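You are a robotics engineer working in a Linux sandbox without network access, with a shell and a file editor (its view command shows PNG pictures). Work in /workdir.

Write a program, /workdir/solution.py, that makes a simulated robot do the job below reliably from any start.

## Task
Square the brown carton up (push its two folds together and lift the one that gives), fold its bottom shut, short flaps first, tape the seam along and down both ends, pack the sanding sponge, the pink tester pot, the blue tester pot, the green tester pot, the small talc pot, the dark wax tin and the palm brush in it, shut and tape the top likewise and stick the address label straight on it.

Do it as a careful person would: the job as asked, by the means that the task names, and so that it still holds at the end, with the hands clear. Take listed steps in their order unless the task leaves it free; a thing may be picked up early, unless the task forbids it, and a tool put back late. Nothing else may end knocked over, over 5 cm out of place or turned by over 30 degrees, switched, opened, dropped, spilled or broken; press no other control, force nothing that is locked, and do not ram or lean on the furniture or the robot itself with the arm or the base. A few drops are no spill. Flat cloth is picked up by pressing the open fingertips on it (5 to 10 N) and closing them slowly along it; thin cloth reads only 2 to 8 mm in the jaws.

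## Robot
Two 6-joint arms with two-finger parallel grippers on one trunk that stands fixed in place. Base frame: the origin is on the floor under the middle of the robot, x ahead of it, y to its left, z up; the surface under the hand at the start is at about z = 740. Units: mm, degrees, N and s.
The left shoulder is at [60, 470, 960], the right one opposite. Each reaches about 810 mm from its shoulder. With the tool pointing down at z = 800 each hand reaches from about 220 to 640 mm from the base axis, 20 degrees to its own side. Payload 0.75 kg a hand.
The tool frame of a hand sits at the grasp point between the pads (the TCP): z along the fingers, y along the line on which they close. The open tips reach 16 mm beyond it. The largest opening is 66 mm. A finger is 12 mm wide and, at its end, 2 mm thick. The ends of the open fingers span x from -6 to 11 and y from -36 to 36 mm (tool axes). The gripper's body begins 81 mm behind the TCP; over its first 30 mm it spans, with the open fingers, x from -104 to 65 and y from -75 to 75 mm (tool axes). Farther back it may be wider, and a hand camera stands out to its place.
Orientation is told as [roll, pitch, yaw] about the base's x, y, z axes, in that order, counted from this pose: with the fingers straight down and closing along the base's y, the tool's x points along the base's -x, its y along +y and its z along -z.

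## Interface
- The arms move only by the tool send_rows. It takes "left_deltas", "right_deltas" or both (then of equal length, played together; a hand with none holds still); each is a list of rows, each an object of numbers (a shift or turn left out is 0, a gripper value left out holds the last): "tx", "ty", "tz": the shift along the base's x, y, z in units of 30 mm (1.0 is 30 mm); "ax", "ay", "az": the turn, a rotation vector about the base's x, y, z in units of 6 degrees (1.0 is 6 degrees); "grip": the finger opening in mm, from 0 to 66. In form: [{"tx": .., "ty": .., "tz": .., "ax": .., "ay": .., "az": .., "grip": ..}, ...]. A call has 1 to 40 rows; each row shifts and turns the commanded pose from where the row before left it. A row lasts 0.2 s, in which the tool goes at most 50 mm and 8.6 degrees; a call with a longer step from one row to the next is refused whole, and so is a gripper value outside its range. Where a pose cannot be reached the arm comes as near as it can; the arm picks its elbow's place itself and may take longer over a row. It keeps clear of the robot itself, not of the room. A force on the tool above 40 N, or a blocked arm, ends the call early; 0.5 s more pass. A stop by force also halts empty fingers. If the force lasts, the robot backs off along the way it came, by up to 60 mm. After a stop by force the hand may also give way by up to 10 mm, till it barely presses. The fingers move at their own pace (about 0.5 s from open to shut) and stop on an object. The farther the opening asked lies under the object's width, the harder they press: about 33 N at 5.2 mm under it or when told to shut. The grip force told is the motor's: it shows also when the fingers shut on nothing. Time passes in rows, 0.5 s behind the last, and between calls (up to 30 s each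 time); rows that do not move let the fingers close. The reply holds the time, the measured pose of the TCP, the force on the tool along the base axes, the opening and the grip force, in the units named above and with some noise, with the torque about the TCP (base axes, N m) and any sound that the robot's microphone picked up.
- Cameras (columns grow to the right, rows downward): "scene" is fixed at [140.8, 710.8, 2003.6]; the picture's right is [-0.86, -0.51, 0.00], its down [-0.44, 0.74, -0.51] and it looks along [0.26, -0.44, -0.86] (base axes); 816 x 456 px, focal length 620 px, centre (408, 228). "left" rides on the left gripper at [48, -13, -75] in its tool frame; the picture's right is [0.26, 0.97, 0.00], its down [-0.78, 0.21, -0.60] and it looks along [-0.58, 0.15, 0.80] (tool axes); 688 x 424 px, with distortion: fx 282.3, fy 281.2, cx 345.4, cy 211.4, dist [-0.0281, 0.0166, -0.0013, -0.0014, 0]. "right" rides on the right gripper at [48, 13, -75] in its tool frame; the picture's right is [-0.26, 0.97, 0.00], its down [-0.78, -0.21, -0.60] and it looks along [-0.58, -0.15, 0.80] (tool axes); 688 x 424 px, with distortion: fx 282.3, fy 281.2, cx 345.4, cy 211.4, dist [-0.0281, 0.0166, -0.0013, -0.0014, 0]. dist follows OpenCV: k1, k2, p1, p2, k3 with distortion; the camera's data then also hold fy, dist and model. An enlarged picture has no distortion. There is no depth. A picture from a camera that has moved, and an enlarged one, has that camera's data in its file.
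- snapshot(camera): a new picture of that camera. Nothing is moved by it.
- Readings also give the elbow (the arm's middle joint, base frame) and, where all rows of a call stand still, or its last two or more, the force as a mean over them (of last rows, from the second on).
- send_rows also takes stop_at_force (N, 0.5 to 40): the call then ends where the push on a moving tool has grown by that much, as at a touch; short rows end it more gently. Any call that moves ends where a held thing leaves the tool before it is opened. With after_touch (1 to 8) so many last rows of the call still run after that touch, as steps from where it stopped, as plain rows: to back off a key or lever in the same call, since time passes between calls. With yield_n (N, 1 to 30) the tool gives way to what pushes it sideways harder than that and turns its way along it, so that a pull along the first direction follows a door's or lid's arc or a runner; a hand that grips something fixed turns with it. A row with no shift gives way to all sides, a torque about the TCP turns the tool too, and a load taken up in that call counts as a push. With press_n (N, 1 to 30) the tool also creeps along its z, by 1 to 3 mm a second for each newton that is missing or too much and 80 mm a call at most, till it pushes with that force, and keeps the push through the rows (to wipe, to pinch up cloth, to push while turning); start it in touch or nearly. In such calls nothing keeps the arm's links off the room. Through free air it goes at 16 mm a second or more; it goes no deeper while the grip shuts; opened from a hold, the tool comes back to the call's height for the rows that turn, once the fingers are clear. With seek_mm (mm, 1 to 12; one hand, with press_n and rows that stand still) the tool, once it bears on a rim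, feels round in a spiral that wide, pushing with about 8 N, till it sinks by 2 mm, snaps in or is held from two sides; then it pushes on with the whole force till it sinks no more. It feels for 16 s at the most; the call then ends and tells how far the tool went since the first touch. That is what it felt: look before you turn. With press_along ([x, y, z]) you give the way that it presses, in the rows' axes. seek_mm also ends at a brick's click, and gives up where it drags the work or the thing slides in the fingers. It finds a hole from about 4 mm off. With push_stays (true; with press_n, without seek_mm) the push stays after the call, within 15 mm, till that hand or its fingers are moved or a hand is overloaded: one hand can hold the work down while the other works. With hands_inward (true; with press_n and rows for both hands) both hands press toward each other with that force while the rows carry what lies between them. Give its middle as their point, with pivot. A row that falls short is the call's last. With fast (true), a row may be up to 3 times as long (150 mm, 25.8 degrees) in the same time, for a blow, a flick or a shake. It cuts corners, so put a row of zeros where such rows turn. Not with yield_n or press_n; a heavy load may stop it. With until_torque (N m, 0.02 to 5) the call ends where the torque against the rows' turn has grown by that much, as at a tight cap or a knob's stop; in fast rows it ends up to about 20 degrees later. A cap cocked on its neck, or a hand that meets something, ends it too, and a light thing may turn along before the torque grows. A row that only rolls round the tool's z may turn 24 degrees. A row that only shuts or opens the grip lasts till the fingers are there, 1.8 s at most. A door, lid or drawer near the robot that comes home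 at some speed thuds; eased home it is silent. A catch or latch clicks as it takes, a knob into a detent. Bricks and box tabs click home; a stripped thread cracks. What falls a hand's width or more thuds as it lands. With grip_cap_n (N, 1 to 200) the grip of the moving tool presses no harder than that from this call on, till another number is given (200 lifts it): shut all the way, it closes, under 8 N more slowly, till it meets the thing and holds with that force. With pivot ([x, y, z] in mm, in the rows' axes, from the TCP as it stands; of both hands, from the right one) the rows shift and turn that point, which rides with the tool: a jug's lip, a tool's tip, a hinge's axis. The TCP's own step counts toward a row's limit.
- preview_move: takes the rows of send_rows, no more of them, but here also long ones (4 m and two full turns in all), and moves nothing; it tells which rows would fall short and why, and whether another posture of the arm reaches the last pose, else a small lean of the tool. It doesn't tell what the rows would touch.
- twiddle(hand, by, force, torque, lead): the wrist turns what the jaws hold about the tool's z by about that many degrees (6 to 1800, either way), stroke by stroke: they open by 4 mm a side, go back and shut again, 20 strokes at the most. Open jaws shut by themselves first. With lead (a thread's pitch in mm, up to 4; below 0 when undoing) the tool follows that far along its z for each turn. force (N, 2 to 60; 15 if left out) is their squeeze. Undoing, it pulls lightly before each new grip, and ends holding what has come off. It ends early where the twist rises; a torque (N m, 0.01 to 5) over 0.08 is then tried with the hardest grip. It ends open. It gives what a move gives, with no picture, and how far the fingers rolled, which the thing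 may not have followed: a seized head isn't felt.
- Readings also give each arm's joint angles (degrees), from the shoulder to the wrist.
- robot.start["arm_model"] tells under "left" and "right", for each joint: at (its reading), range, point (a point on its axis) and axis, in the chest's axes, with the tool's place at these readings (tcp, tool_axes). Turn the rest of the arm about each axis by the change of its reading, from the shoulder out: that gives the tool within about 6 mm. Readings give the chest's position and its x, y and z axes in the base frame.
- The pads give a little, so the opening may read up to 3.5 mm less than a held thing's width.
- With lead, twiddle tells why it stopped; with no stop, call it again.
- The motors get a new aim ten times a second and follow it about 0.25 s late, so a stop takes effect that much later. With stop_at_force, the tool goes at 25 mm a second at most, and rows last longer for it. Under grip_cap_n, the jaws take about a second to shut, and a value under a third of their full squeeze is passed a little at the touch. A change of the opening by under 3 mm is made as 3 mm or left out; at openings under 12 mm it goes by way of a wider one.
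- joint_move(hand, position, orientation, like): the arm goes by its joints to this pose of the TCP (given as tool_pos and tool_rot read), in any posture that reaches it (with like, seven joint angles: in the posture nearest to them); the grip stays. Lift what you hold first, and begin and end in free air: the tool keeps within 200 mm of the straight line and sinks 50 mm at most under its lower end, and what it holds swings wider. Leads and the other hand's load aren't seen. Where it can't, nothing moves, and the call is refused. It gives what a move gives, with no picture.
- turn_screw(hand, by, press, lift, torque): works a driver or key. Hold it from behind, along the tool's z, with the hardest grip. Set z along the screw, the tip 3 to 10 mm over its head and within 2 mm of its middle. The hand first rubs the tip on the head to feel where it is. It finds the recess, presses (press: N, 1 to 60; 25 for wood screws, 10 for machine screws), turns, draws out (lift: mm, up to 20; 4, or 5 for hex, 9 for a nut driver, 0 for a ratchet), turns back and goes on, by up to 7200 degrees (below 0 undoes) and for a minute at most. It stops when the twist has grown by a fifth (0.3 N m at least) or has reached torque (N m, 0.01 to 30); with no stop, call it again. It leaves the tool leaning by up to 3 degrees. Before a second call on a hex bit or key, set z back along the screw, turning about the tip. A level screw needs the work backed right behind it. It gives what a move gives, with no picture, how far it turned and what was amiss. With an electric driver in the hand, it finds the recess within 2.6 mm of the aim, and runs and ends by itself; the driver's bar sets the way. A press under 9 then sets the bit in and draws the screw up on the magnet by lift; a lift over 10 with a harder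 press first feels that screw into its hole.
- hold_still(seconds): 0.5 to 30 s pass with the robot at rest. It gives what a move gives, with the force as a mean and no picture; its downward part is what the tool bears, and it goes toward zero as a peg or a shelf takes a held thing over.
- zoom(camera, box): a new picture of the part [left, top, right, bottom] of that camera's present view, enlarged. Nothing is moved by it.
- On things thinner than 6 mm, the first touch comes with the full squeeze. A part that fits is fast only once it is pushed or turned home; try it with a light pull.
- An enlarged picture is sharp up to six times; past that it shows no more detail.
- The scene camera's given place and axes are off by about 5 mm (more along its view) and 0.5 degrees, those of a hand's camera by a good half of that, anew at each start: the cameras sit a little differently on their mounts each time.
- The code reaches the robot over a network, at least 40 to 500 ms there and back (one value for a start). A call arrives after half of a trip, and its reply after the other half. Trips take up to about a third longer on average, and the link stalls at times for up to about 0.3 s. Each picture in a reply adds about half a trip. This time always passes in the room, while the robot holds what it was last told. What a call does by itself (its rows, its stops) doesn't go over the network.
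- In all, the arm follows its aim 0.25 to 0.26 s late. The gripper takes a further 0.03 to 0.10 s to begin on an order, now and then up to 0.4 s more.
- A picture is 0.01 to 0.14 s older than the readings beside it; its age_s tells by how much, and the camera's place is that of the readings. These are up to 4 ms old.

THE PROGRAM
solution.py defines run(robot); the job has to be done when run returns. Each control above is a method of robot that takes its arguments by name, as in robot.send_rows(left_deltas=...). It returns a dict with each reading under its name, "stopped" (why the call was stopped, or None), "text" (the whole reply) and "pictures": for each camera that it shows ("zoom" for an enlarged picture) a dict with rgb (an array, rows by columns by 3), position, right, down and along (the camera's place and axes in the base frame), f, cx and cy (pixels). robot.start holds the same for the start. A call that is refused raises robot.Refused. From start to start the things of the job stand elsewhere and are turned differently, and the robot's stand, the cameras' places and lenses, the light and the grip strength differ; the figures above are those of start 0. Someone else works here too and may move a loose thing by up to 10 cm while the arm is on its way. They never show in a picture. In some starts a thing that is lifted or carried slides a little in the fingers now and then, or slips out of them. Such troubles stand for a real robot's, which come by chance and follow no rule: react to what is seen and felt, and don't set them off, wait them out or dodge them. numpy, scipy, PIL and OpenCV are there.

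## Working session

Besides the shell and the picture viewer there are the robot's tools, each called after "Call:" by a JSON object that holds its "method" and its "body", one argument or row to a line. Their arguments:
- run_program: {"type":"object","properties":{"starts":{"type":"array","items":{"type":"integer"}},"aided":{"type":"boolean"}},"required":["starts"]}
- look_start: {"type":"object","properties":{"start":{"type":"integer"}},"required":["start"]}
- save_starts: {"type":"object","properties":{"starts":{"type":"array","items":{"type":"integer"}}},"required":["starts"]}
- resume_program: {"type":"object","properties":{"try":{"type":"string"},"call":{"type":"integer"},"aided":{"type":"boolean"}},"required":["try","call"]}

Start 0 reads:
time_s: 0.0
left_tool_pos: [370.0, 355.4, 1081.6]
left_tool_rot: [0.4, 0.8, -0.1]
left_contact_force: [0.0, -1.2, -0.1]
left_wrist_torque: [0.01, 0.02, 0.0]
left_finger_gap: 65.9
left_gripper_force: 0.1
left_joint angles: [20.3, -4.9, 0.0, 91.5, -0.1, 94.2, 20.2]
left_elbow: [92.0, 457.9, 1264.0]
right_tool_pos: [351.7, 17.8, 950.9]
right_tool_rot: [-0.9, 0.7, 0.3]
right_contact_force: [4.0, 4.2, 1.4]
right_wrist_torque: [-0.21, 0.07, -0.02]
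right_finger_gap: 65.9
right_gripper_force: 0.2
right_joint angles: [59.1, 55.2, 0.0, 21.7, 0.2, 104.3, 58.8]
right_elbow: [204.1, -229.9, 1082.2]
chest position: [-0.0, 0.0, 960.1]
chest axes: [[1.0, -0.0002, 0.0], [0.0002, 1.0, 0.0], [0.0, 0.0, 1.0]]
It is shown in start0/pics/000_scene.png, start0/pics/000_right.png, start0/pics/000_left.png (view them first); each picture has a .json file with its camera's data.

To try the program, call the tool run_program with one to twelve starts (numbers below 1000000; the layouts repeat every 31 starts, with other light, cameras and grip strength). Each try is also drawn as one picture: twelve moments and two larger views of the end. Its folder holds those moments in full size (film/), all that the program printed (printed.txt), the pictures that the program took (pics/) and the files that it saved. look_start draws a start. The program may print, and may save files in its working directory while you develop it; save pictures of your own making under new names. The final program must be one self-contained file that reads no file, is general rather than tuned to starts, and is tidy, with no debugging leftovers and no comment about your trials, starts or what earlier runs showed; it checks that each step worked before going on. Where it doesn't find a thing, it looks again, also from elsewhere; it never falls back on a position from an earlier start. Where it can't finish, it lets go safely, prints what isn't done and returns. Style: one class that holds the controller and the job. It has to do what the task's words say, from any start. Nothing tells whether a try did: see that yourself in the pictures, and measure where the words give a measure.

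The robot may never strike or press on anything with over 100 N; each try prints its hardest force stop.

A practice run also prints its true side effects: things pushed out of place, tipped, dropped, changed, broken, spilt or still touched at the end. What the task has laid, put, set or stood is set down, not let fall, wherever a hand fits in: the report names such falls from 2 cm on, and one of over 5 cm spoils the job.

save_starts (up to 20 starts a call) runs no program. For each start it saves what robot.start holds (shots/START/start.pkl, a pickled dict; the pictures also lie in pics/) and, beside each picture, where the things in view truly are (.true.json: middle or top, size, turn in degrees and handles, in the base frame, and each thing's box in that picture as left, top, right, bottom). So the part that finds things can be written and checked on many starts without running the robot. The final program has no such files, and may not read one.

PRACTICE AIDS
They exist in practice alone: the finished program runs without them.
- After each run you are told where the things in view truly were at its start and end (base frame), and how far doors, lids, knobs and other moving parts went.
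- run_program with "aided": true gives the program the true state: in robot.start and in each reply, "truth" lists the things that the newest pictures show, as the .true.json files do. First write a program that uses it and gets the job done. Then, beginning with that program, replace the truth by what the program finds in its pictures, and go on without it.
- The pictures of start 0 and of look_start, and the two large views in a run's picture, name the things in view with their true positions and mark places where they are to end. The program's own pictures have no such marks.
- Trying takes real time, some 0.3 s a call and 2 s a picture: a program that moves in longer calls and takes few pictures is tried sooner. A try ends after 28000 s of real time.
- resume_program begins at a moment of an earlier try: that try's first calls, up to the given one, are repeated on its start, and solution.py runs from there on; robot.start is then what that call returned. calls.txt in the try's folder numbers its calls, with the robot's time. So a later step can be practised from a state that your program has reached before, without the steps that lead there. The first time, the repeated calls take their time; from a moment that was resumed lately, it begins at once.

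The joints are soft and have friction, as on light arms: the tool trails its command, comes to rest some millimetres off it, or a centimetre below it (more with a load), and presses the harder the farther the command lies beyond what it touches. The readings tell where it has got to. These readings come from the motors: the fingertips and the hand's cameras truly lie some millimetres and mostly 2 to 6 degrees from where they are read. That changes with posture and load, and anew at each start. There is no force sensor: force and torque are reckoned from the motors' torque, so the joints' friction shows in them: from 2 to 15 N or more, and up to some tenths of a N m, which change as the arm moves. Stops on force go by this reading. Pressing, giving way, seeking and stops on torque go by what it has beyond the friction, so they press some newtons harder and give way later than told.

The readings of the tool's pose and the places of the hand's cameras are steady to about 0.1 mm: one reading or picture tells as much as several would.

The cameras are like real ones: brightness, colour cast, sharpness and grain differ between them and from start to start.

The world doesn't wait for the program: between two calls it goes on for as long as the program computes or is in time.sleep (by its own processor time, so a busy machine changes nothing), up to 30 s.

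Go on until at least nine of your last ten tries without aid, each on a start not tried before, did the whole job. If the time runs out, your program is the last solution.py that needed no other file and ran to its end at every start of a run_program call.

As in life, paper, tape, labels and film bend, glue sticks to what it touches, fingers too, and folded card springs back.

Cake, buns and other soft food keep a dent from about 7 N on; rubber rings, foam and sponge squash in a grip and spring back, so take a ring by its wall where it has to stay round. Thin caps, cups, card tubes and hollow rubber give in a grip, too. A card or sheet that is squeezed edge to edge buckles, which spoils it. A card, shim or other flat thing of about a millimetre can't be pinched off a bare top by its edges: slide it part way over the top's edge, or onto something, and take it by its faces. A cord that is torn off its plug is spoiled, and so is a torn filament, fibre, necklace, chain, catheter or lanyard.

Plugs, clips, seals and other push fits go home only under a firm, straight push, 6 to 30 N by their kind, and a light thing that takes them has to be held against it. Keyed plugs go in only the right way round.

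```bash
cd /workdir; ls -laR . | head -50; nproc; free -g; python3 -V
```

```text
.:
total 16
drwxr-xr-x  4 agent agent 4096 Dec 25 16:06 .
drwxr-xr-x 22 root  root  4096 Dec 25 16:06 ..
drwxr-xr-x  2 agent agent 4096 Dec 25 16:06 pics
drwxr-xr-x  3 agent agent 4096 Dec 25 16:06 start0

./pics:
total 8
drwxr-xr-x 2 agent agent 4096 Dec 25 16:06 .
drwxr-xr-x 4 agent agent 4096 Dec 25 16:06 ..

./start0:
total 12
drwxr-xr-x 3 agent agent 4096 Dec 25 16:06 .
drwxr-xr-x 4 agent agent 4096 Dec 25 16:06 ..
drwxr-xr-x 2 agent agent 4096 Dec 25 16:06 pics

./start0/pics:
total 1412
drwxr-xr-x 2 agent agent   4096 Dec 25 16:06 .
drwxr-xr-x 3 agent agent   4096 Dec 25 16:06 ..
-rw-r--r-- 1 agent agent    275 Jan  1  1970 000_left.json
-rw-r--r-- 1 agent agent 386169 Jan  1  1970 000_left.png
-rw-r--r-- 1 agent agent    276 Jan  1  1970 000_right.json
-rw-r--r-- 1 agent agent 409345 Jan  1  1970 000_right.png
-rw-r--r-- 1 agent agent    196 Jan  1  1970 000_scene.json
-rw-r--r-- 1 agent agent 626396 Jan  1  1970 000_scene.png
2
               total        used        free      shared  buff/cache   available
Mem:               3           0           3           0           0           3
Swap:              0           0           0
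Python 3.13.15
```

View /workdir/start0/pics/000_scene.png

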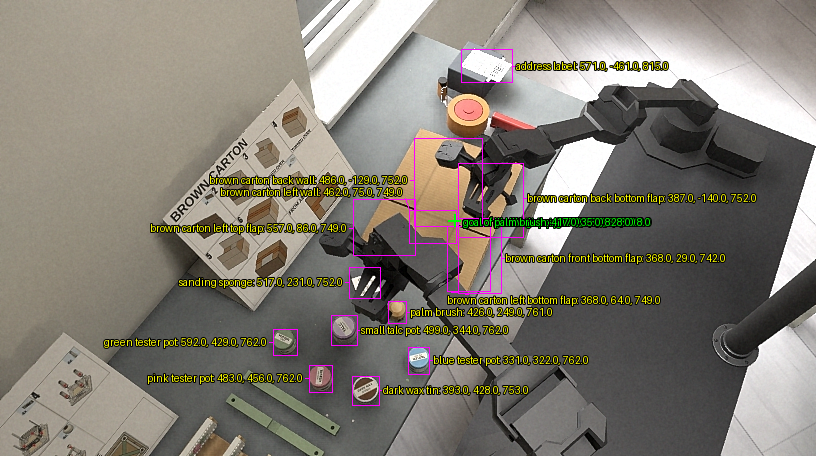

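View /workdir/start0/pics/000_right.png

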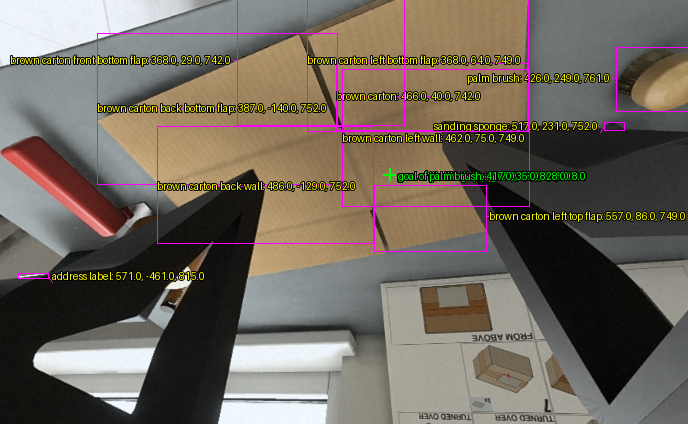

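View /workdir/start0/pics/000_left.png

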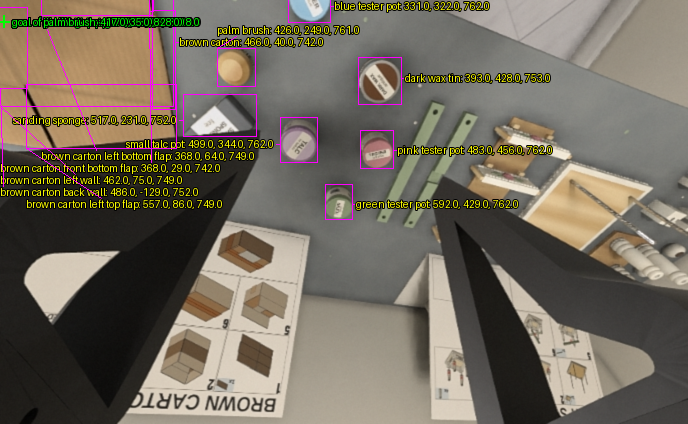

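Call:
{"method": "save_starts", "body": {
  "starts": [0,1,2,3,4,5,6,7,8,9,10,11,12,13,14,15,16,17,18,19]
}}

```text
shots/0: start.pkl, pics/000_scene.true.json, pics/000_right.true.json, pics/000_left.true.json
shots/1: start.pkl, pics/000_scene.true.json, pics/000_right.true.json, pics/000_left.true.json
shots/2: start.pkl, pics/000_scene.true.json, pics/000_right.true.json, pics/000_left.true.json
shots/3: start.pkl, pics/000_scene.true.json, pics/000_right.true.json, pics/000_left.true.json
shots/4: start.pkl, pics/000_scene.true.json, pics/000_right.true.json, pics/000_left.true.json
shots/5: start.pkl, pics/000_scene.true.json, pics/000_right.true.json, pics/000_left.true.json
shots/6: start.pkl, pics/000_scene.true.json, pics/000_right.true.json, pics/000_left.true.json
shots/7: start.pkl, pics/000_scene.true.json, pics/000_right.true.json, pics/000_left.true.json
shots/8: start.pkl, pics/000_scene.true.json, pics/000_right.true.json, pics/000_left.true.json
shots/9: start.pkl, pics/000_scene.true.json, pics/000_right.true.json, pics/000_left.true.json
shots/10: start.pkl, pics/000_scene.true.json, pics/000_right.true.json, pics/000_left.true.json
shots/11: start.pkl, pics/000_scene.true.json, pics/000_right.true.json, pics/000_left.true.json
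shots/12: start.pkl, pics/000_scene.true.json, pics/000_right.true.json, pics/000_left.true.json
shots/13: start.pkl, pics/000_scene.true.json, pics/000_right.true.json, pics/000_left.true.json
shots/14: start.pkl, pics/000_scene.true.json, pics/000_right.true.json, pics/000_left.true.json
shots/15: start.pkl, pics/000_scene.true.json, pics/000_right.true.json, pics/000_left.true.json
shots/16: start.pkl, pics/000_scene.true.json, pics/000_right.true.json, pics/000_left.true.json
shots/17: start.pkl, pics/000_scene.true.json, pics/000_right.true.json, pics/000_left.true.json
shots/18: start.pkl, pics/000_scene.true.json, pics/000_right.true.json, pics/000_left.true.json
shots/19: start.pkl, pics/000_scene.true.json, pics/000_right.true.json, pics/000_left.true.json
```

```bash
cd /workdir; cat start0/pics/*.json; ls -R shots | head -40; pip list 2>/dev/null
```

```text
{"position": [321.4, 341.2, 1156.5], "right": [-0.255, 0.9669, 0.0104], "down": [0.7837, 0.2003, 0.5879], "along": [0.5663, 0.1582, -0.8088], "f": 282.3, "cx": 345.4, "cy": 211.4, "fy": 281.2, "dist": [-0.0281, 0.0166, -0.0013, -0.0014, 0], "model": "radial", "age_s": 0.027}{"position": [303.5, 32.2, 1025.3], "right": [0.2501, 0.9681, -0.0175], "down": [0.7842, -0.1919, 0.5902], "along": [0.568, -0.1614, -0.8071], "f": 282.3, "cx": 345.4, "cy": 211.4, "fy": 281.2, "dist": [-0.0281, 0.0166, -0.0013, -0.0014, 0], "model": "radial", "age_s": 0.032}{"position": [140.8, 710.8, 2003.6], "right": [-0.8615, -0.5078, 0.0], "down": [-0.4355, 0.7389, -0.5142], "along": [0.2611, -0.443, -0.8577], "f": 620.3, "cx": 408.0, "cy": 228.0, "age_s": 0.126}shots:
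0
1
10
11
12
13
14
15
16
17
18
19
2
3
4
5
6
7
8
9

shots/0:
pics
start.pkl

shots/0/pics:
000_left.json
000_left.png
000_left.true.json
000_right.json
000_right.png
000_right.true.json
000_scene.json
000_scene.png
000_scene.true.json

shots/1:
pics
start.pkl
```

```bash
cd /workdir; python3 -c "
import json
d=json.load(open('shots/0/pics/000_scene.true.json'))
print(type(d))
for t in (d if isinstance(d,list) else d.items()): print(t)
import pickle
s=pickle.load(open('shots/0/start.pkl','rb'))
for k,v in s.items():
    if k!='pictures': print(k,':',v)
print({k:{kk:(vv if kk!='rgb' else vv.shape) for kk,vv in v.items()} for k,v in s['pictures'].items()})
"; python3 -c "import numpy,scipy,cv2,PIL;print(numpy.__version__,scipy.__version__,cv2.__version__,PIL.__version__)"; python3 -c "import matplotlib"; python3 -c "import mujoco"
```

```text
<class 'dict'>
('time_s', 0.0)
('things', [{'name': 'brown carton', 'centre': [466.0, 40.0, 742.0], 'size': [240.0, 111.0, 4.0], 'yaw': -84.0, 'tilt': 0, 'foot_top_z': [740.0, 743.0]}, {'name': 'sanding sponge', 'centre': [517.0, 231.0, 752.0], 'size': [90.0, 50.0, 25.0], 'yaw': -39.0, 'tilt': 0, 'foot_top_z': [740.0, 765.0], 'box': [349, 267, 380, 298]}, {'name': 'brown carton inside', 'top': [417.0, 35.0, 828.0], 'size': [228.0, 158.0], 'yaw': -84.0}, {'name': 'pink tester pot', 'centre': [483.0, 456.0, 762.0], 'size': [44.0, 44.0, 44.0], 'yaw': 118.0, 'tilt': 0, 'foot_top_z': [740.0, 784.0], 'box': [309, 365, 332, 392]}, {'name': 'blue tester pot', 'centre': [331.0, 322.0, 762.0], 'size': [44.0, 44.0, 44.0], 'yaw': 44.0, 'tilt': 0, 'foot_top_z': [740.0, 784.0], 'box': [408, 347, 429, 374]}, {'name': 'green tester pot', 'centre': [592.0, 429.0, 762.0], 'size': [44.0, 44.0, 44.0], 'yaw': -174.0, 'tilt': 0, 'foot_top_z': [740.0, 784.0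], 'box': [273, 329, 297, 355]}, {'name': 'small talc pot', 'centre': [499.0, 344.0, 762.0], 'size': [52.0, 52.0, 44.0], 'yaw': -23.0, 'tilt': 0, 'foot_top_z': [740.0, 784.0], 'box': [331, 315, 357, 345]}, {'name': 'dark wax tin', 'centre': [393.0, 428.0, 753.0], 'size': [54.0, 54.0, 26.0], 'yaw': -122.0, 'tilt': 0, 'foot_top_z': [740.0, 766.0], 'box': [352, 376, 379, 405]}, {'name': 'palm brush', 'centre': [426.0, 249.0, 761.0], 'size': [38.0, 38.0, 43.0], 'yaw': -180.0, 'tilt': 0, 'foot_top_z': [740.0, 783.0], 'box': [388, 301, 406, 323]}, {'name': 'address label', 'centre': [571.0, -461.0, 815.0], 'size': [76.0, 114.0, 0.0], 'yaw': -91.0, 'tilt': 0, 'foot_top_z': [814.0, 816.0], 'box': [461, 49, 512, 82]}, {'name': 'brown carton left bottom flap', 'centre': [368.0, 64.0, 749.0], 'handles': [[337.0, 33.0, 750.0]], 'moves': 'turns', 'axis': [0.11, -0.99, 0.03], 'pivot': [411.0, 69.0, 749.0], 'now': 0.0, 'shut_open': [90.0, 0.0], 'box': [447, 226, 490, 291]}, {'name': 'brown carton front bottom flap', 'centre': [368.0, 29.0, 742.0], 'handles': [[329.0, 64.0, 742.0]], 'moves': 'turns', 'axis': [-0.11, 0.99, 0.0], 'pivot': [411.0, 34.0, 742.0], 'now': 0.0, 'shut_open': [90.0, 0.0], 'box': [458, 218, 501, 293]}, {'name': 'brown carton left wall', 'centre': [462.0, 75.0, 749.0], 'moves': 'turns', 'axis': [-0.99, -0.11, 0.0], 'pivot': [472.0, -9.0, 750.0], 'now': 2.0, 'shut_open': [90.0, 0.0], 'box': [409, 210, 456, 243]}, {'name': 'brown carton back bottom flap', 'centre': [387.0, -140.0, 752.0], 'handles': [[357.0, -182.0, 752.0]], 'moves': 'turns', 'axis': [0.11, -0.99, 0.0], 'pivot': [430.0, -135.0, 752.0], 'now': 0.0, 'shut_open': [90.0, 0.0], 'box': [458, 163, 523, 237]}, {'name': 'brown carton back wall', 'centre': [486.0, -129.0, 752.0], 'moves': 'turns', 'axis': [-0.99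, -0.11, 0.0], 'pivot': [499.0, -248.0, 750.0], 'now': 178.0, 'shut_open': [90.0, 0.0], 'box': [414, 138, 482, 226]}, {'name': 'brown carton left top flap', 'centre': [557.0, 86.0, 749.0], 'handles': [[591.0, 90.0, 749.0]], 'moves': 'turns', 'axis': [-0.11, 0.99, -0.03], 'pivot': [514.0, 81.0, 749.0], 'now': 0.0, 'shut_open': [90.0, 0.0], 'box': [353, 199, 415, 255]}])
stopped : None
text : time_s: 0.0
left_tool_pos: [370.0, 355.4, 1081.6]
left_tool_rot: [0.4, 0.8, -0.1]
left_contact_force: [0.0, -1.2, -0.1]
left_wrist_torque: [0.01, 0.02, 0.0]
left_finger_gap: 65.9
left_gripper_force: 0.1
left_joint angles: [20.3, -4.9, 0.0, 91.5, -0.1, 94.2, 20.2]
left_elbow: [92.0, 457.9, 1264.0]
right_tool_pos: [351.7, 17.8, 950.9]
right_tool_rot: [-0.9, 0.7, 0.3]
right_contact_force: [4.0, 4.2, 1.4]
right_wrist_torque: [-0.21, 0.07, -0.02]
right_finger_gap: 65.9
right_gripper_force: 0.2
right_joint angles: [59.1, 55.2, 0.0, 21.7, 0.2, 104.3, 58.8]
right_elbow: [204.1, -229.9, 1082.2]
chest position: [-0.0, 0.0, 960.1]
chest axes: [[1.0, -0.0002, 0.0], [0.0002, 1.0, 0.0], [0.0, 0.0, 1.0]]
time_s : 0.0
left_tool_pos : [370.0, 355.4, 1081.6]
left_tool_rot : [0.4, 0.8, -0.1]
left_contact_force : [0.0, -1.2, -0.1]
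left_wrist_torque : [0.01, 0.02, 0.0]
left_finger_gap : 65.9
left_gripper_force : 0.1
left_joint angles : [20.3, -4.9, 0.0, 91.5, -0.1, 94.2, 20.2]
left_elbow : [92.0, 457.9, 1264.0]
right_tool_pos : [351.7, 17.8, 950.9]
right_tool_rot : [-0.9, 0.7, 0.3]
right_contact_force : [4.0, 4.2, 1.4]
right_wrist_torque : [-0.21, 0.07, -0.02]
right_finger_gap : 65.9
right_gripper_force : 0.2
right_joint angles : [59.1, 55.2, 0.0, 21.7, 0.2, 104.3, 58.8]
right_elbow : [204.1, -229.9, 1082.2]
chest position : [-0.0, 0.0, 960.1]
chest axes : [[1.0, -0.0002, 0.0], [0.0002, 1.0, 0.0], [0.0, 0.0, 1.0]]
arm_model : {'left': {'at': [20.31, -4.87, 0.0, 91.54, -0.07, 94.21, 20.16], 'range': [[-175.0, 175.0], [-104.0, 70.0], [0.0, 0.0], [2.0, 178.0], [-175.0, 175.0], [-105.0, 126.0], [-175.0, 175.0]], 'point': [[60.0, 470.0, -48.0], [60.0, 470.0, 0.0], [60.0, 470.0, 0.0], [91.8, 458.2, 304.0], [279.0, 388.9, 315.6], [372.6, 354.3, 321.4], [371.2, 354.9, 216.7]], 'axis': [[0.0, 0.0, -1.0], [0.3472, 0.9378, 0.0], [0.0, 0.0, 0.0], [0.3472, 0.9378, 0.0], [-0.9362, 0.3466, -0.0581], [0.3471, 0.9378, 0.0011], [0.0139, -0.0064, 0.9999]], 'slides': [False, False, False, False, False, False, False], 'tcp': [369.9, 355.5, 121.7], 'tool_axes': [[-0.9999, 0.0017, 0.0131], [0.0018, 1.0, 0.0063], [-0.0131, 0.0064, -0.9999]]}, 'right': {'at': [59.07, 55.19, 0.0, 21.69, 0.2, 104.29, 58.78], 'range': [[-175.0, 175.0], [-104.0, 70.0], [0.0, 0.0], [2.0, 178.0], [-175.0, 175.0], [-105.0, 126.0], [-175.0, 175.0]], 'point': [[60.0, -470.0, -48.1], [60.0, -470.0, 0.0], [60.0, -470.0, 0.0], [204.1, -229.6, 122.4], [304.2, -62.5, 167.8], [354.2, 21.1, 190.5], [352.8, 19.4, 85.8]], 'axis': [[0.0, 0.0, 1.0], [-0.8578, 0.514, 0.0], [0.0, 0.0, 0.0], [-0.8578, 0.514, 0.0], [0.5006, 0.8354, 0.2271], [-0.8582, 0.5133, 0.0034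], [-0.0133, -0.0157, -0.9998]], 'slides': [False, False, False, False, False, False, False], 'tcp': [351.7, 17.9, -9.2], 'tool_axes': [[-0.9999, -0.005, 0.0126], [-0.0052, 0.9999, -0.0156], [-0.0125, -0.0156, -0.9998]]}}
{'scene': {'position': array([ 140.8,  710.8, 2003.6]), 'right': array([-0.8615, -0.5078,  0.    ]), 'down': array([-0.4355,  0.7389, -0.5142]), 'along': array([ 0.2611, -0.443 , -0.8577]), 'f': 620.3, 'cx': 408.0, 'cy': 228.0, 'age_s': 0.126, 'rgb': (456, 816, 3)}, 'right': {'position': array([ 303.5,   32.2, 1025.3]), 'right': array([ 0.2501,  0.9681, -0.0175]), 'down': array([ 0.7842, -0.1919,  0.5902]), 'along': array([ 0.568 , -0.1614, -0.8071]), 'f': 282.3, 'cx': 345.4, 'cy': 211.4, 'fy': 281.2, 'dist': array([-0.0281,  0.0166, -0.0013, -0.0014,  0.    ]), 'model': 'radial', 'age_s': 0.032, 'rgb': (424, 688, 3)}, 'left': {'position': array([ 321.4,  341.2, 1156.5]), 'right': array([-0.255 ,  0.9669,  0.0104]), 'down': array([0.7837, 0.2003, 0.5879]), 'along': array([ 0.5663,  0.1582, -0.8088]), 'f': 282.3, 'cx': 345.4, 'cy': 211.4, 'fy': 281.2, 'dist': array([-0.0281,  0.0166, -0.0013, -0.0014,  0.    ]), 'model': 'radial', 'age_s': 0.027, 'rgb': (424, 688, 3)}}
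2.3.5 1.16.1 4.12.0 12.3.0Traceback (most recent call last):
  File "<string>", line 1, in <module>
    import matplotlib
ModuleNotFoundError: No module named 'matplotlib'
```

```bash
cd /workdir; mkdir -p tmp; python3 -c "
from PIL import Image
for g in range(0,20,6):
    W=Image.new('RGB',(816*2,456*3))
    for i in range(6):
        if g+i<20: W.paste(Image.open(f'shots/{g+i}/pics/000_scene.png'),((i%2)*816,(i//2)*456))
    W.save(f'tmp/m{g}.png')
"
```

```text
(no output)
```

View /workdir/tmp/m0.png

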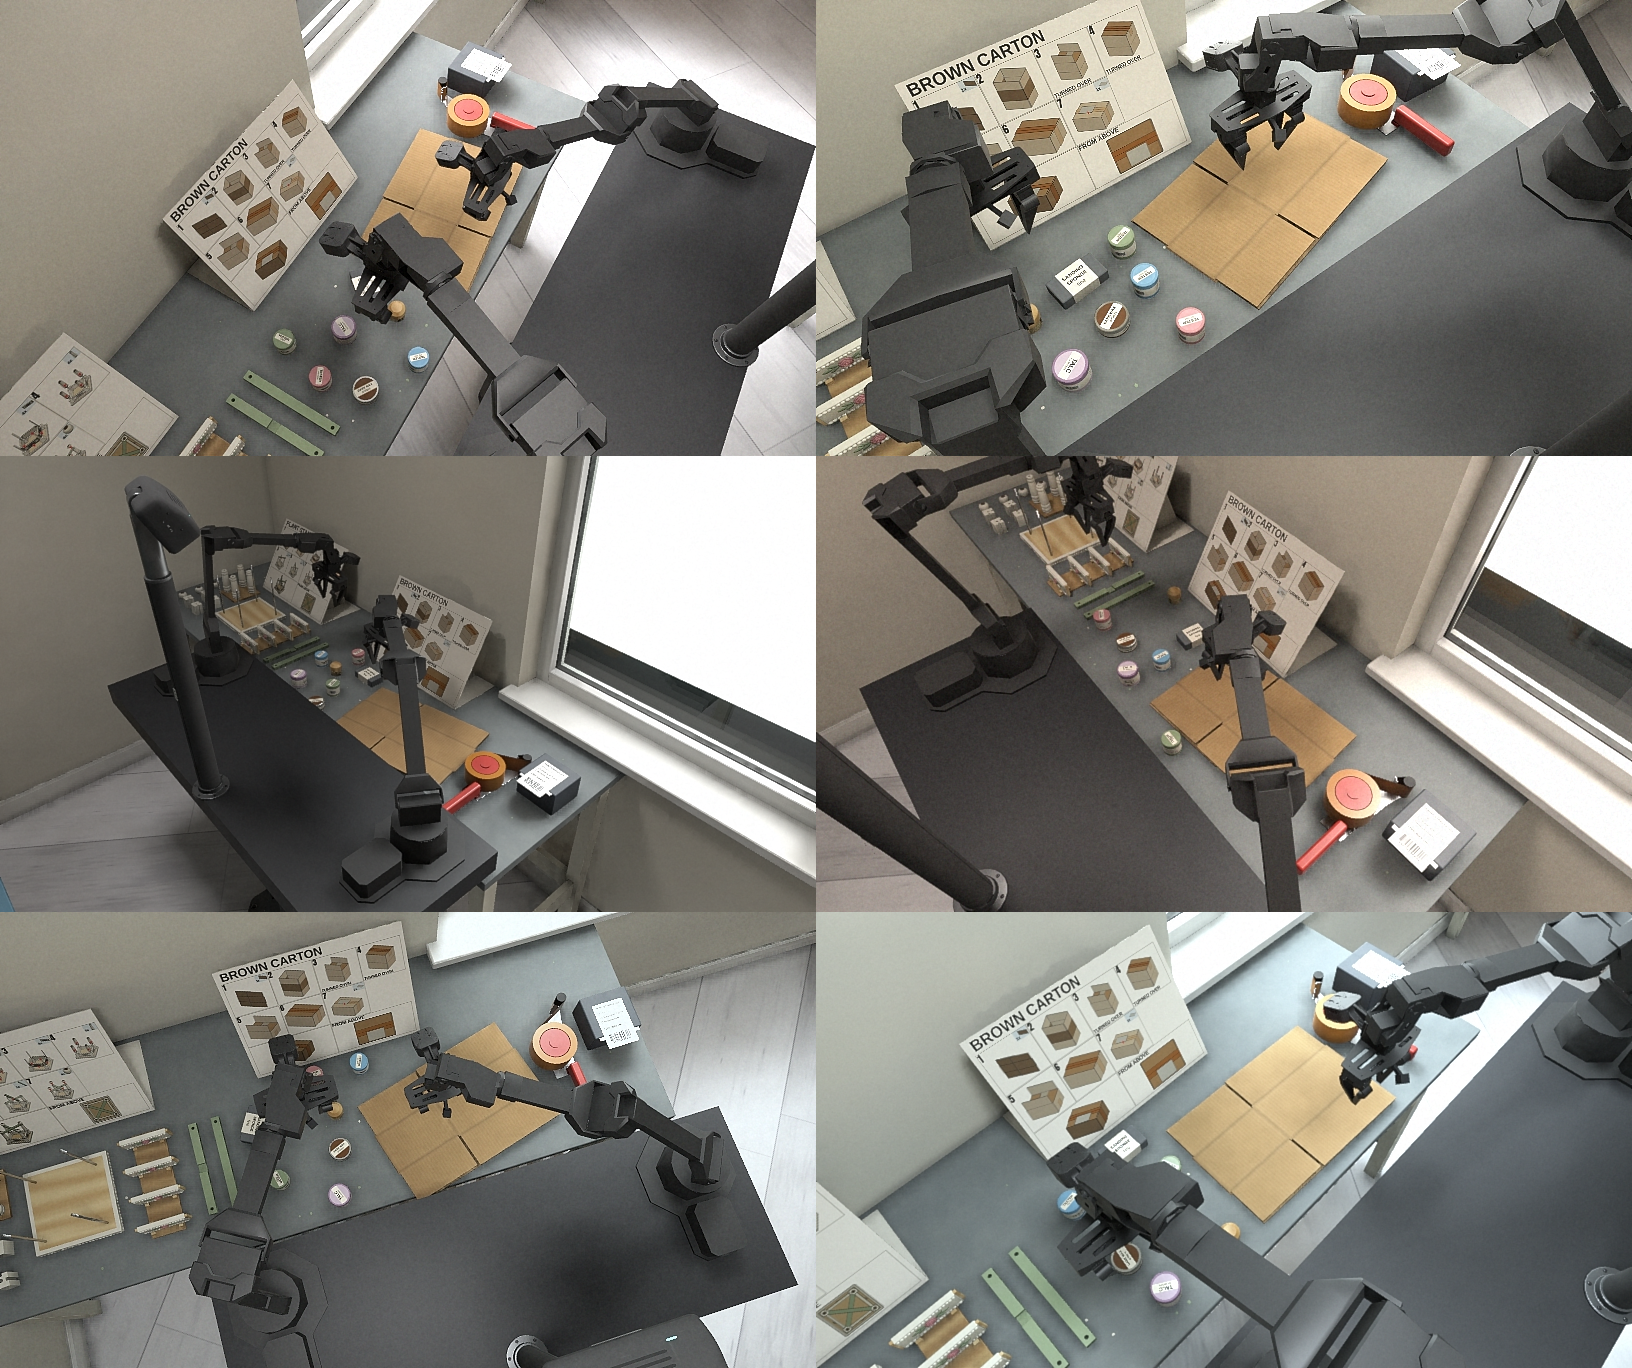

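```bash
cd /workdir; python3 -c "
import json,pickle,glob
for s in range(20):
    T={}
    for f in glob.glob(f'shots/{s}/pics/*.true.json'):
        for t in json.load(open(f))['things']: T[t['name']]=t
    st=pickle.load(open(f'shots/{s}/start.pkl','rb'))
    c=T.get('brown carton',{}); l=T.get('address label',{}); i=T.get('brown carton inside',{})
    print(s,c.get('centre'),c.get('size'),c.get('yaw'),'in',i.get('size'),i.get('top'),'lab',l.get('centre'),l.get('size'),l.get('yaw'),'chest',st['chest position'],st['chest axes'][0], 'cam',st['pictures']['scene']['position'],st['pictures']['scene']['f'])
    if s<3: print(list(T))
"
```

```text
0 [466.0, 40.0, 742.0] [240.0, 111.0, 4.0] -84.0 in [228.0, 158.0] [417.0, 35.0, 828.0] lab [571.0, -461.0, 815.0] [76.0, 114.0, 0.0] -91.0 chest [-0.0, 0.0, 960.1] [1.0, -0.0002, 0.0] cam [ 140.8  710.8 2003.6] 620.3
['brown carton', 'sanding sponge', 'brown carton inside', 'pink tester pot', 'blue tester pot', 'green tester pot', 'small talc pot', 'dark wax tin', 'palm brush', 'address label', 'brown carton left bottom flap', 'brown carton front bottom flap', 'brown carton left wall', 'brown carton back bottom flap', 'brown carton back wall', 'brown carton left top flap']
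1 [387.0, 10.0, 742.0] [240.0, 111.0, 4.0] -76.0 in [228.0, 158.0] [339.0, -3.0, 828.0] lab [436.0, -512.0, 815.0] [76.0, 114.0, 0.0] -93.0 chest [0.1, 0.0, 959.9] [1.0, -0.0002, 0.0] cam [-137.7  425.  1638.4] 626.4
['brown carton', 'sanding sponge', 'brown carton inside', 'pink tester pot', 'blue tester pot', 'green tester pot', 'small talc pot', 'dark wax tin', 'palm brush', 'address label', 'brown carton left wall', 'brown carton left bottom flap', 'brown carton front bottom flap', 'brown carton left top flap', 'brown carton front top flap', 'cross rail']
2 None None None in [228.0, 158.0] [296.0, -11.0, 828.0] lab [451.0, -512.0, 815.0] [76.0, 114.0, 0.0] -91.0 chest [0.0, 0.0, 960.2] [1.0, -0.0002, 0.0] cam [ -571.1 -1144.7  1946. ] 626.4
['sanding sponge', 'brown carton inside', 'pink tester pot', 'blue tester pot', 'green tester pot', 'small talc pot', 'dark wax tin', 'palm brush', 'address label', 'brown carton left wall', 'brown carton left top flap', 'brown carton left bottom flap', 'brown carton front top flap', 'brown carton front bottom flap', 'cross rail', 'brown carton back wall']
3 [418.0, 109.0, 742.0] [240.0, 111.0, 4.0] -86.0 in [228.0, 158.0] [369.0, 105.0, 828.0] lab [471.0, -411.0, 815.0] [76.0, 114.0, 0.0] -90.0 chest [0.1, -0.1, 960.1] [1.0, -0.0002, 0.0] cam [ -47.2 -446.8 1730.3] 501.2
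4 None None None in [228.0, 158.0] [297.0, 23.0, 828.0] lab [444.0, -463.0, 815.0] [76.0, 114.0, 0.0] -89.0 chest [-0.1, -0.1, 959.9] [1.0, 0.0, 0.0] cam [-9.0000e-01  1.9470e+02  2.2115e+03] 626.4
5 [424.0, 143.0, 742.0] [240.0, 111.0, 4.0] -92.0 in [228.0, 158.0] [374.0, 145.0, 828.0] lab [497.0, -366.0, 815.0] [76.0, 114.0, 0.0] -90.0 chest [0.0, -0.2, 959.9] [1.0, 0.0, 0.0] cam [  80.8  577.1 1679.9] 527.6
6 None None None in [228.0, 158.0] [242.0, -32.0, 828.0] lab [447.0, -517.0, 815.0] [76.0, 114.0, 0.0] -94.0 chest [-0.1, -0.0, 959.9] [1.0, -0.0002, 0.0] cam [ -410.3 -1220.1  2040.3] 626.4
7 [371.0, 202.0, 742.0] [240.0, 111.0, 4.0] -94.0 in [228.0, 158.0] [321.0, 205.0, 828.0] lab [472.0, -310.0, 815.0] [76.0, 114.0, 0.0] -90.0 chest [0.1, 0.0, 960.0] [1.0, 0.0, 0.0] cam [-219.8 -398.2 2006.1] 626.4
8 [377.0, 145.0, 742.0] [240.0, 111.0, 4.0] -81.0 in [228.0, 158.0] [328.0, 137.0, 828.0] lab [472.0, -360.0, 815.0] [76.0, 114.0, 0.0] -90.0 chest [0.1, 0.0, 959.8] [1.0, -0.0002, 0.0] cam [-155.8 -559.8 1943. ] 626.4
9 [427.0, 141.0, 742.0] [240.0, 111.0, 4.0] -87.0 in [228.0, 158.0] [377.0, 139.0, 828.0] lab [518.0, -369.0, 815.0] [76.0, 114.0, 0.0] -87.0 chest [-0.0, -0.1, 960.0] [1.0, -0.0002, 0.0] cam [  97.6  932.3 1422.3] 568.4
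10 [386.0, 101.0, 742.0] [240.0, 111.0, 4.0] -76.0 in [228.0, 158.0] [338.0, 89.0, 828.0] lab [532.0, -421.0, 815.0] [76.0, 114.0, 0.0] -84.0 chest [-0.1, 0.0, 959.8] [1.0, -0.0002, 0.0] cam [-169.4  964.5 2324.7] 626.4
11 [411.0, 27.0, 742.0] [240.0, 111.0, 4.0] -82.0 in [228.0, 158.0] [362.0, 20.0, 828.0] lab [530.0, -466.0, 815.0] [76.0, 114.0, 0.0] -96.0 chest [0.1, 0.0, 960.0] [1.0, -0.0002, 0.0] cam [  32.3  408.1 1720.7] 525.0
12 [433.0, 139.0, 742.0] [240.0, 111.0, 4.0] -85.0 in [228.0, 158.0] [383.0, 135.0, 828.0] lab [544.0, -362.0, 815.0] [76.0, 114.0, 0.0] -90.0 chest [-0.0, -0.1, 960.1] [1.0, 0.0, 0.0] cam [-119.5 -625.5 1948.6] 626.4
13 [497.0, 155.0, 742.0] [240.0, 111.0, 4.0] -90.0 in [228.0, 158.0] [447.0, 155.0, 828.0] lab [572.0, -360.0, 815.0] [76.0, 114.0, 0.0] -90.0 chest [0.2, -0.2, 960.2] [1.0, 0.0, 0.0] cam [ 128.5  772.8 1979.6] 626.4
14 [447.0, 155.0, 742.0] [240.0, 111.0, 4.0] -90.0 in [228.0, 158.0] [397.0, 155.0, 828.0] lab [522.0, -360.0, 815.0] [76.0, 114.0, 0.0] -90.0 chest [0.0, -0.2, 960.0] [1.0, -0.0002, 0.0] cam [ 174.6  923.4 1385.1] 600.8
15 [407.0, 142.0, 742.0] [240.0, 111.0, 4.0] -74.0 in [228.0, 158.0] [360.0, 128.0, 828.0] lab [544.0, -372.0, 815.0] [76.0, 114.0, 0.0] -92.0 chest [-0.2, -0.1, 960.0] [1.0, -0.0002, 0.0] cam [   9.9 1128.6 1744.9] 626.4
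16 [456.0, 33.0, 742.0] [240.0, 111.0, 4.0] -88.0 in [228.0, 158.0] [406.0, 32.0, 828.0] lab [519.0, -465.0, 815.0] [76.0, 114.0, 0.0] -90.0 chest [0.2, -0.1, 959.9] [1.0, 0.0, 0.0] cam [ 203.7  772.7 1496.8] 504.5
17 None None None in [228.0, 158.0] [269.0, 94.0, 828.0] lab [487.0, -414.0, 815.0] [76.0, 114.0, 0.0] -87.0 chest [-0.0, 0.2, 960.1] [1.0, 0.0, 0.0] cam [ -14.2  -64.8 1860.9] 626.4
18 [423.0, 51.0, 742.0] [240.0, 111.0, 4.0] -89.0 in [228.0, 158.0] [374.0, 50.0, 828.0] lab [473.0, -468.0, 815.0] [76.0, 114.0, 0.0] -85.0 chest [0.1, -0.2, 960.1] [1.0, 0.0, 0.0] cam [ -81.1  492.7 1697. ] 531.5
19 None None None in [228.0, 158.0] [230.0, 67.0, 828.0] lab [401.0, -413.0, 815.0] [76.0, 114.0, 0.0] -95.0 chest [0.1, -0.0, 960.1] [1.0, -0.0002, 0.0] cam [  86.2 -104.4 1838. ] 609.0
```

View /workdir/tmp/m6.png

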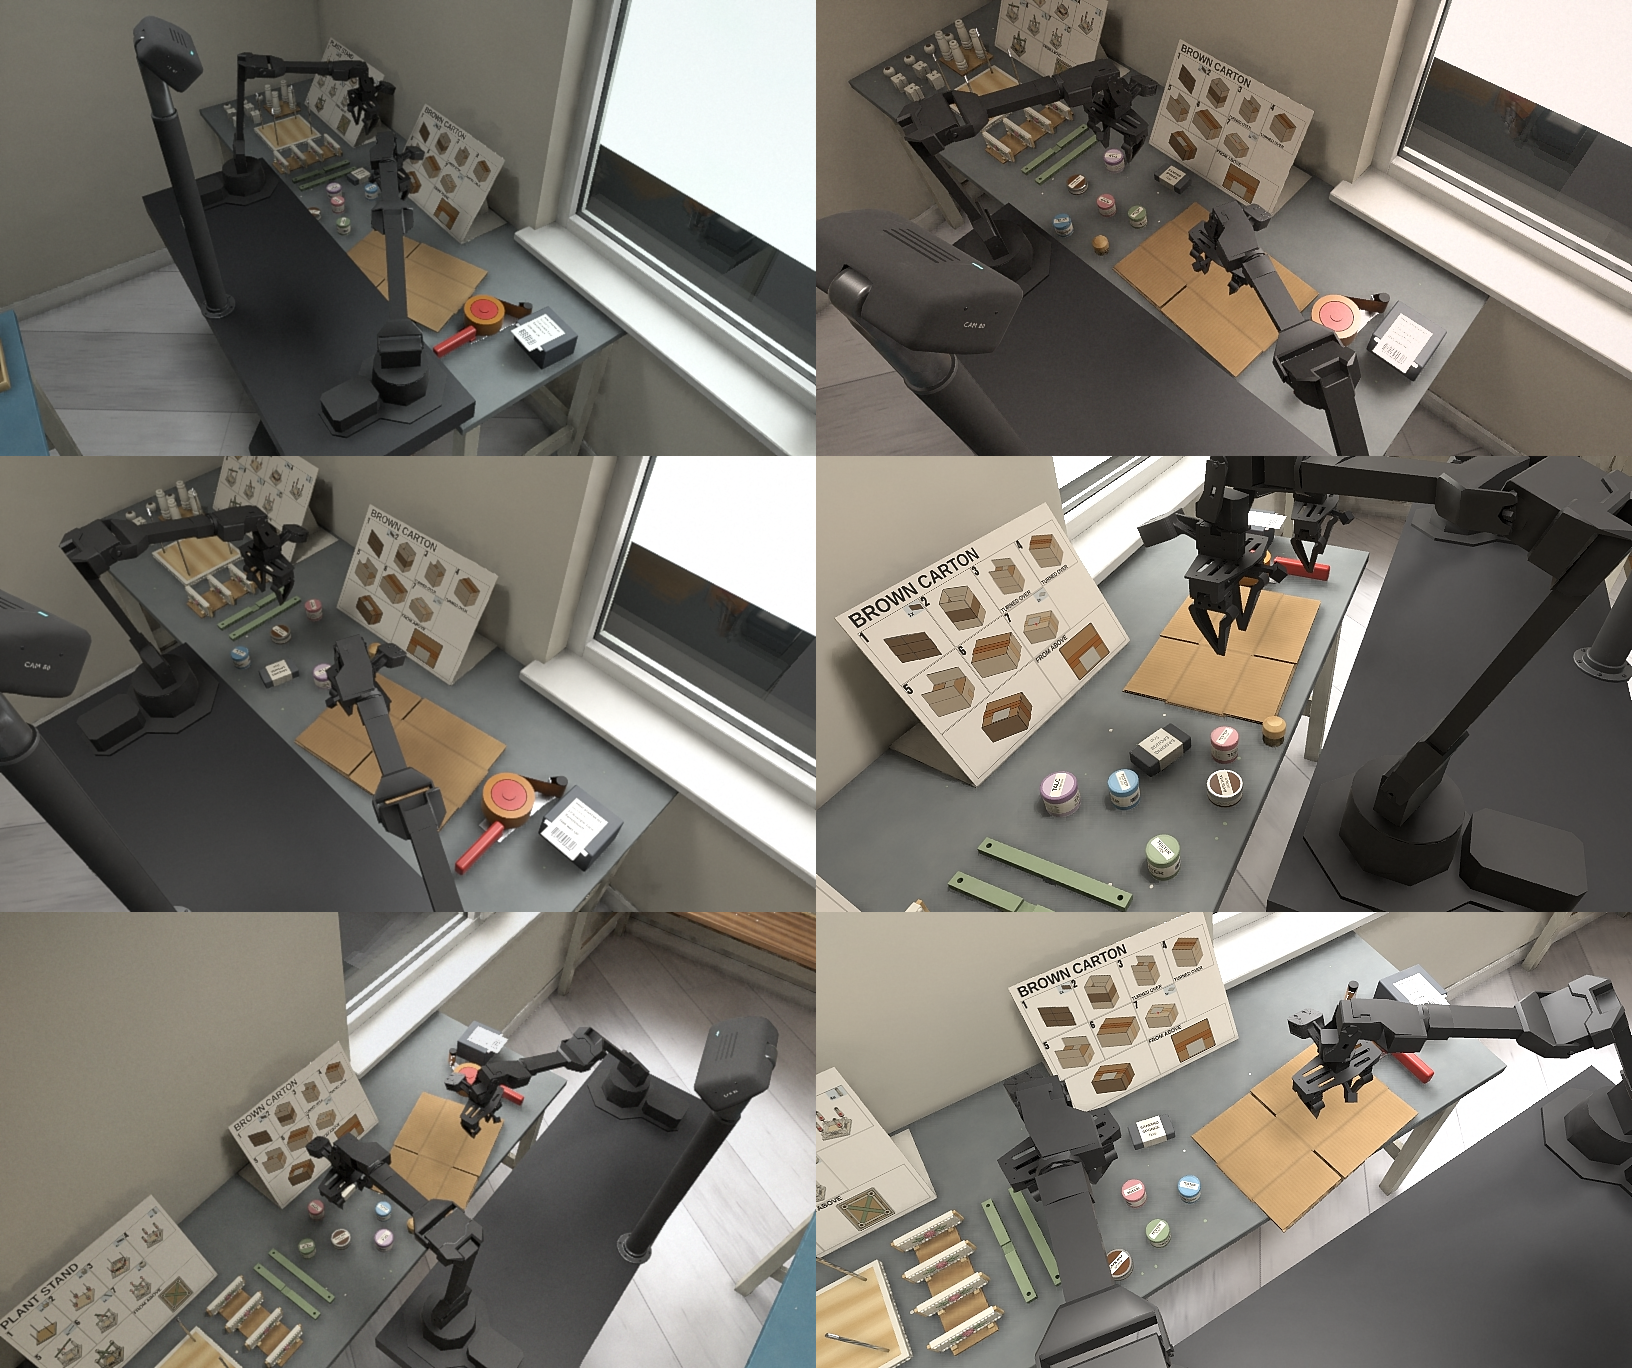

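```bash
cd /workdir; cat > solution.py <<'EOF'
import numpy as np, os, sys, time
def run(robot):
    print(os.getcwd(), sys.version, os.listdir('.'))
    print([m for m in dir(robot) if not m.startswith('_')])
    for t in robot.start.get('truth',[]): print(t)
    r=robot.zoom(camera='scene', box=[0,40,330,330])
    print(r['text'], list(r), {k:list(v) for k,v in r['pictures'].items()})
    r=robot.send_rows(left_deltas=[{'ty':1,'tz':0.3}]*8, right_deltas=[{'ty':-0.5,'tz':0.3}]*8)
    print(r['text'], list(r), {k:list(v) for k,v in r['pictures'].items()})
    r=robot.zoom(camera='scene', box=[20,130,190,260])
    r=robot.zoom(camera='scene', box=[160,50,330,180])
    r=robot.zoom(camera='scene', box=[90,200,260,330])
    r=robot.zoom(camera='scene', box=[300,120,540,290])
    r=robot.snapshot(camera='scene')
    print(r['text'], list(r), {k:list(v) for k,v in r['pictures'].items()})
EOF
```

```text
(no output)
```

Call:
{"method": "run_program", "body": {
  "starts": [9],
  "aided": true
}}

```text
start 9: the program ran to its end; ended at 4 s after 7 calls; force stops 0; side effects: none; picture: runs/002_start9/film.png
truly, at the start (base frame, mm): brown carton middle [427.0, 141.0, 742.0], turned -87.0 degrees; sanding sponge middle [427.0, 377.0, 752.0], turned 69.0 degrees; brown carton inside top [377.0, 139.0, 828.0], turned -87.0 degrees; pink tester pot middle [332.0, 340.0, 762.0], turned -96.0 degrees; blue tester pot middle [435.0, 478.0, 762.0], turned 137.0 degrees; green tester pot middle [331.0, 558.0, 762.0], turned 155.0 degrees; small talc pot middle [517.0, 519.0, 762.0], turned -69.0 degrees; dark wax tin middle [302.0, 414.0, 753.0], turned -56.0 degrees; palm brush middle [270.0, 278.0, 761.0], turned 70.0 degrees; address label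 middle [518.0, -369.0, 815.0], turned -87.0 degrees; brown carton back bottom flap middle [337.0, -34.0, 752.0], turned to 0.0 degrees (shut 90.0, open 0.0); brown carton front bottom flap middle [328.0, 136.0, 742.0], turned to 0.0 degrees (shut 90.0, open 0.0); brown carton left bottom flap middle [330.0, 171.0, 749.0], turned to 0.0 degrees (shut 90.0, open 0.0); brown carton back wall middle [436.0, -28.0, 752.0], turned to 178.0 degrees (shut 90.0, open 0.0); brown carton left wall middle [425.0, 176.0, 749.0], turned to 2.0 degrees (shut 90.0, open 0.0); brown carton back top flap middle [534.0, -23.0, 752.0], turned to 0.0 degrees (shut 90.0, open 0.0)
truly, at the end (base frame, mm): brown carton middle [427.0, 141.0, 742.0], turned -87.0 degrees; sanding sponge middle [427.0, 377.0, 752.0], turned 69.0 degrees; brown carton inside top [377.0, 139.0, 828.0], turned -87.0 degrees; pink tester pot middle [332.0, 340.0, 762.0], turned -96.0 degrees; blue tester pot middle [435.0, 478.0, 762.0], turned 137.0 degrees; green tester pot middle [331.0, 558.0, 762.0], turned 155.0 degrees; small talc pot middle [517.0, 519.0, 762.0], turned -69.0 degrees; dark wax tin middle [302.0, 414.0, 753.0], turned -56.0 degrees; palm brush middle [270.0, 278.0, 761.0], turned 70.0 degrees; address label middle [518.0, -369.0, 815.0], turned -87.0 degrees; brown carton back bottom flap middle [337.0, -34.0, 752.0], turned to 0.0 degrees (shut 90.0, open 0.0); brown carton back wall middle [436.0, -28.0, 752.0], turned to 178.0 degrees (shut 90.0, open 0.0); red tape gun middle [460.0, -226.0, 769.0], turned 2.0 degrees; brown carton front bottom flap middle [328.0, 136.0, 742.0], turned to 0.0 degrees (shut 90.0, open 0.0); brown carton back top flap middle [534.0, -23.0, 752.0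], turned to 0.0 degrees (shut 90.0, open 0.0); rose apron middle [355.0, 790.0, 766.0], turned -90.0 degrees
truly, parts that move: brown carton back bottom flap turns from 90 (shut) to 0 (open) degrees: 0 at the start, 0 to 0 on the way, 0 at the end; brown carton front bottom flap turns from 90 (shut) to 0 (open) degrees: 0 at the start, 0 to 0 on the way, 0 at the end; brown carton left bottom flap turns from 90 (shut) to 0 (open) degrees: 0 at the start, 0 to 0 on the way, 0 at the end; brown carton back wall turns from 90 (shut) to 0 (open) degrees: 178 at the start, 178 to 178 on the way, 178 at the end; brown carton left wall turns from 90 (shut) to 0 (open) degrees: 2 at the start, 2 to 2 on the way, 2 at the end; brown carton back top flap turns from 90 (shut) to 0 (open) degrees: 0 at the start, 0 to 0 on the way, 0 at the end
brown carton left bottom flap', 'centre': [330.0, 171.0, 749.0], 'handles': [[297.0, 142.0, 750.0]], 'moves': 'turns', 'axis': [0.05, -1.0, 0.03], 'pivot': [373.0, 174.0, 749.0], 'now': 0.0, 'shut_open': [90.0, 0.0]}
{'name': 'brown carton back wall', 'centre': [436.0, -28.0, 752.0], 'moves': 'turns', 'axis': [-1.0, -0.05, 0.0], 'pivot': [442.0, -148.0, 750.0], 'now': 178.0, 'shut_open': [90.0, 0.0]}
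{'name': 'brown carton left wall', 'centre': [425.0, 176.0, 749.0], 'moves': 'turns', 'axis': [-1.0, -0.05, 0.0], 'pivot': [429.0, 91.0, 750.0], 'now': 2.0, 'shut_open': [90.0, 0.0]}
{'name': 'brown carton back top flap', 'centre': [534.0, -23.0, 752.0], 'handles': [[569.0, -21.0, 752.0]], 'moves': 'turns', 'axis': [-0.05, 1.0, 0.0], 'pivot': [491.0, -26.0, 752.0], 'now': 0.0, 'shut_open': [90.0, 0.0]}
1.57 times; it has an f, cx and cy of its own ['stopped', 'text', '1.57 times; it has an f, cx and cy of its own', 'truth', 'pictures'] {'zoom': ['position', 'right', 'down', 'along', 'f', 'cx', 'cy', 'age_s', 'rgb']}
time_s: 2.4
left_tool_pos: [305.6, 611.2, 1085.3]
left_tool_rot: [-0.2, 0.5, 0.0]
left_contact_force: [-3.7, -3.3, -4.2]
left_wrist_torque: [0.21, -0.19, -0.02]
left_finger_gap: 66.0
left_gripper_force: 0.1
left_joint angles: [-29.8, -13.8, 0.0, 100.1, -0.1, 94.4, -29.9]
left_elbow: [48.0, 462.8, 1266.0]
right_tool_pos: [286.9, -83.5, 1021.9]
right_tool_rot: [-1.0, 0.6, 0.1]
right_contact_force: [5.8, 11.4, 1.4]
right_wrist_torque: [0.24, -0.19, -0.03]
right_finger_gap: 66.0
right_gripper_force: 0.1
right_joint angles: [59.6, 18.7, 0.0, 72.0, 0.0, 90.5, 59.4]
right_elbow: [137.1, -339.0, 1225.0]
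left joints allow a turn about the tool's z of: [140.0, -200.0]
right joints allow a turn about the tool's z of: [110.0, -230.0]
chest position: [-0.0, -0.1, 960.0]
chest axes: [[1.0, 0.0, 0.0], [0.0, 1.0, 0.0], [0.0, 0.0, 1.0]] ['stopped', 'text', 'time_s', 'left_tool_pos', 'left_tool_rot', 'left_contact_force', 'left_wrist_torque', 'left_finger_gap', 'left_gripper_force', 'left_joint angles', 'left_elbow', 'right_tool_pos', 'right_tool_rot', 'right_contact_force', 'right_wrist_torque', 'right_finger_gap', 'right_gripper_force', 'right_joint angles', 'right_elbow', "left joints allow a turn about the tool's z of", "right joints allow a turn about the tool's z of", 'chest position', 'chest axes', 'truth', 'pictures'] {}
taken ['stopped', 'text', 'taken', 'truth', 'pictures'] {'scene': ['position', 'right', 'down', 'along', 'f', 'cx', 'cy', 'age_s', 'rgb']}
```

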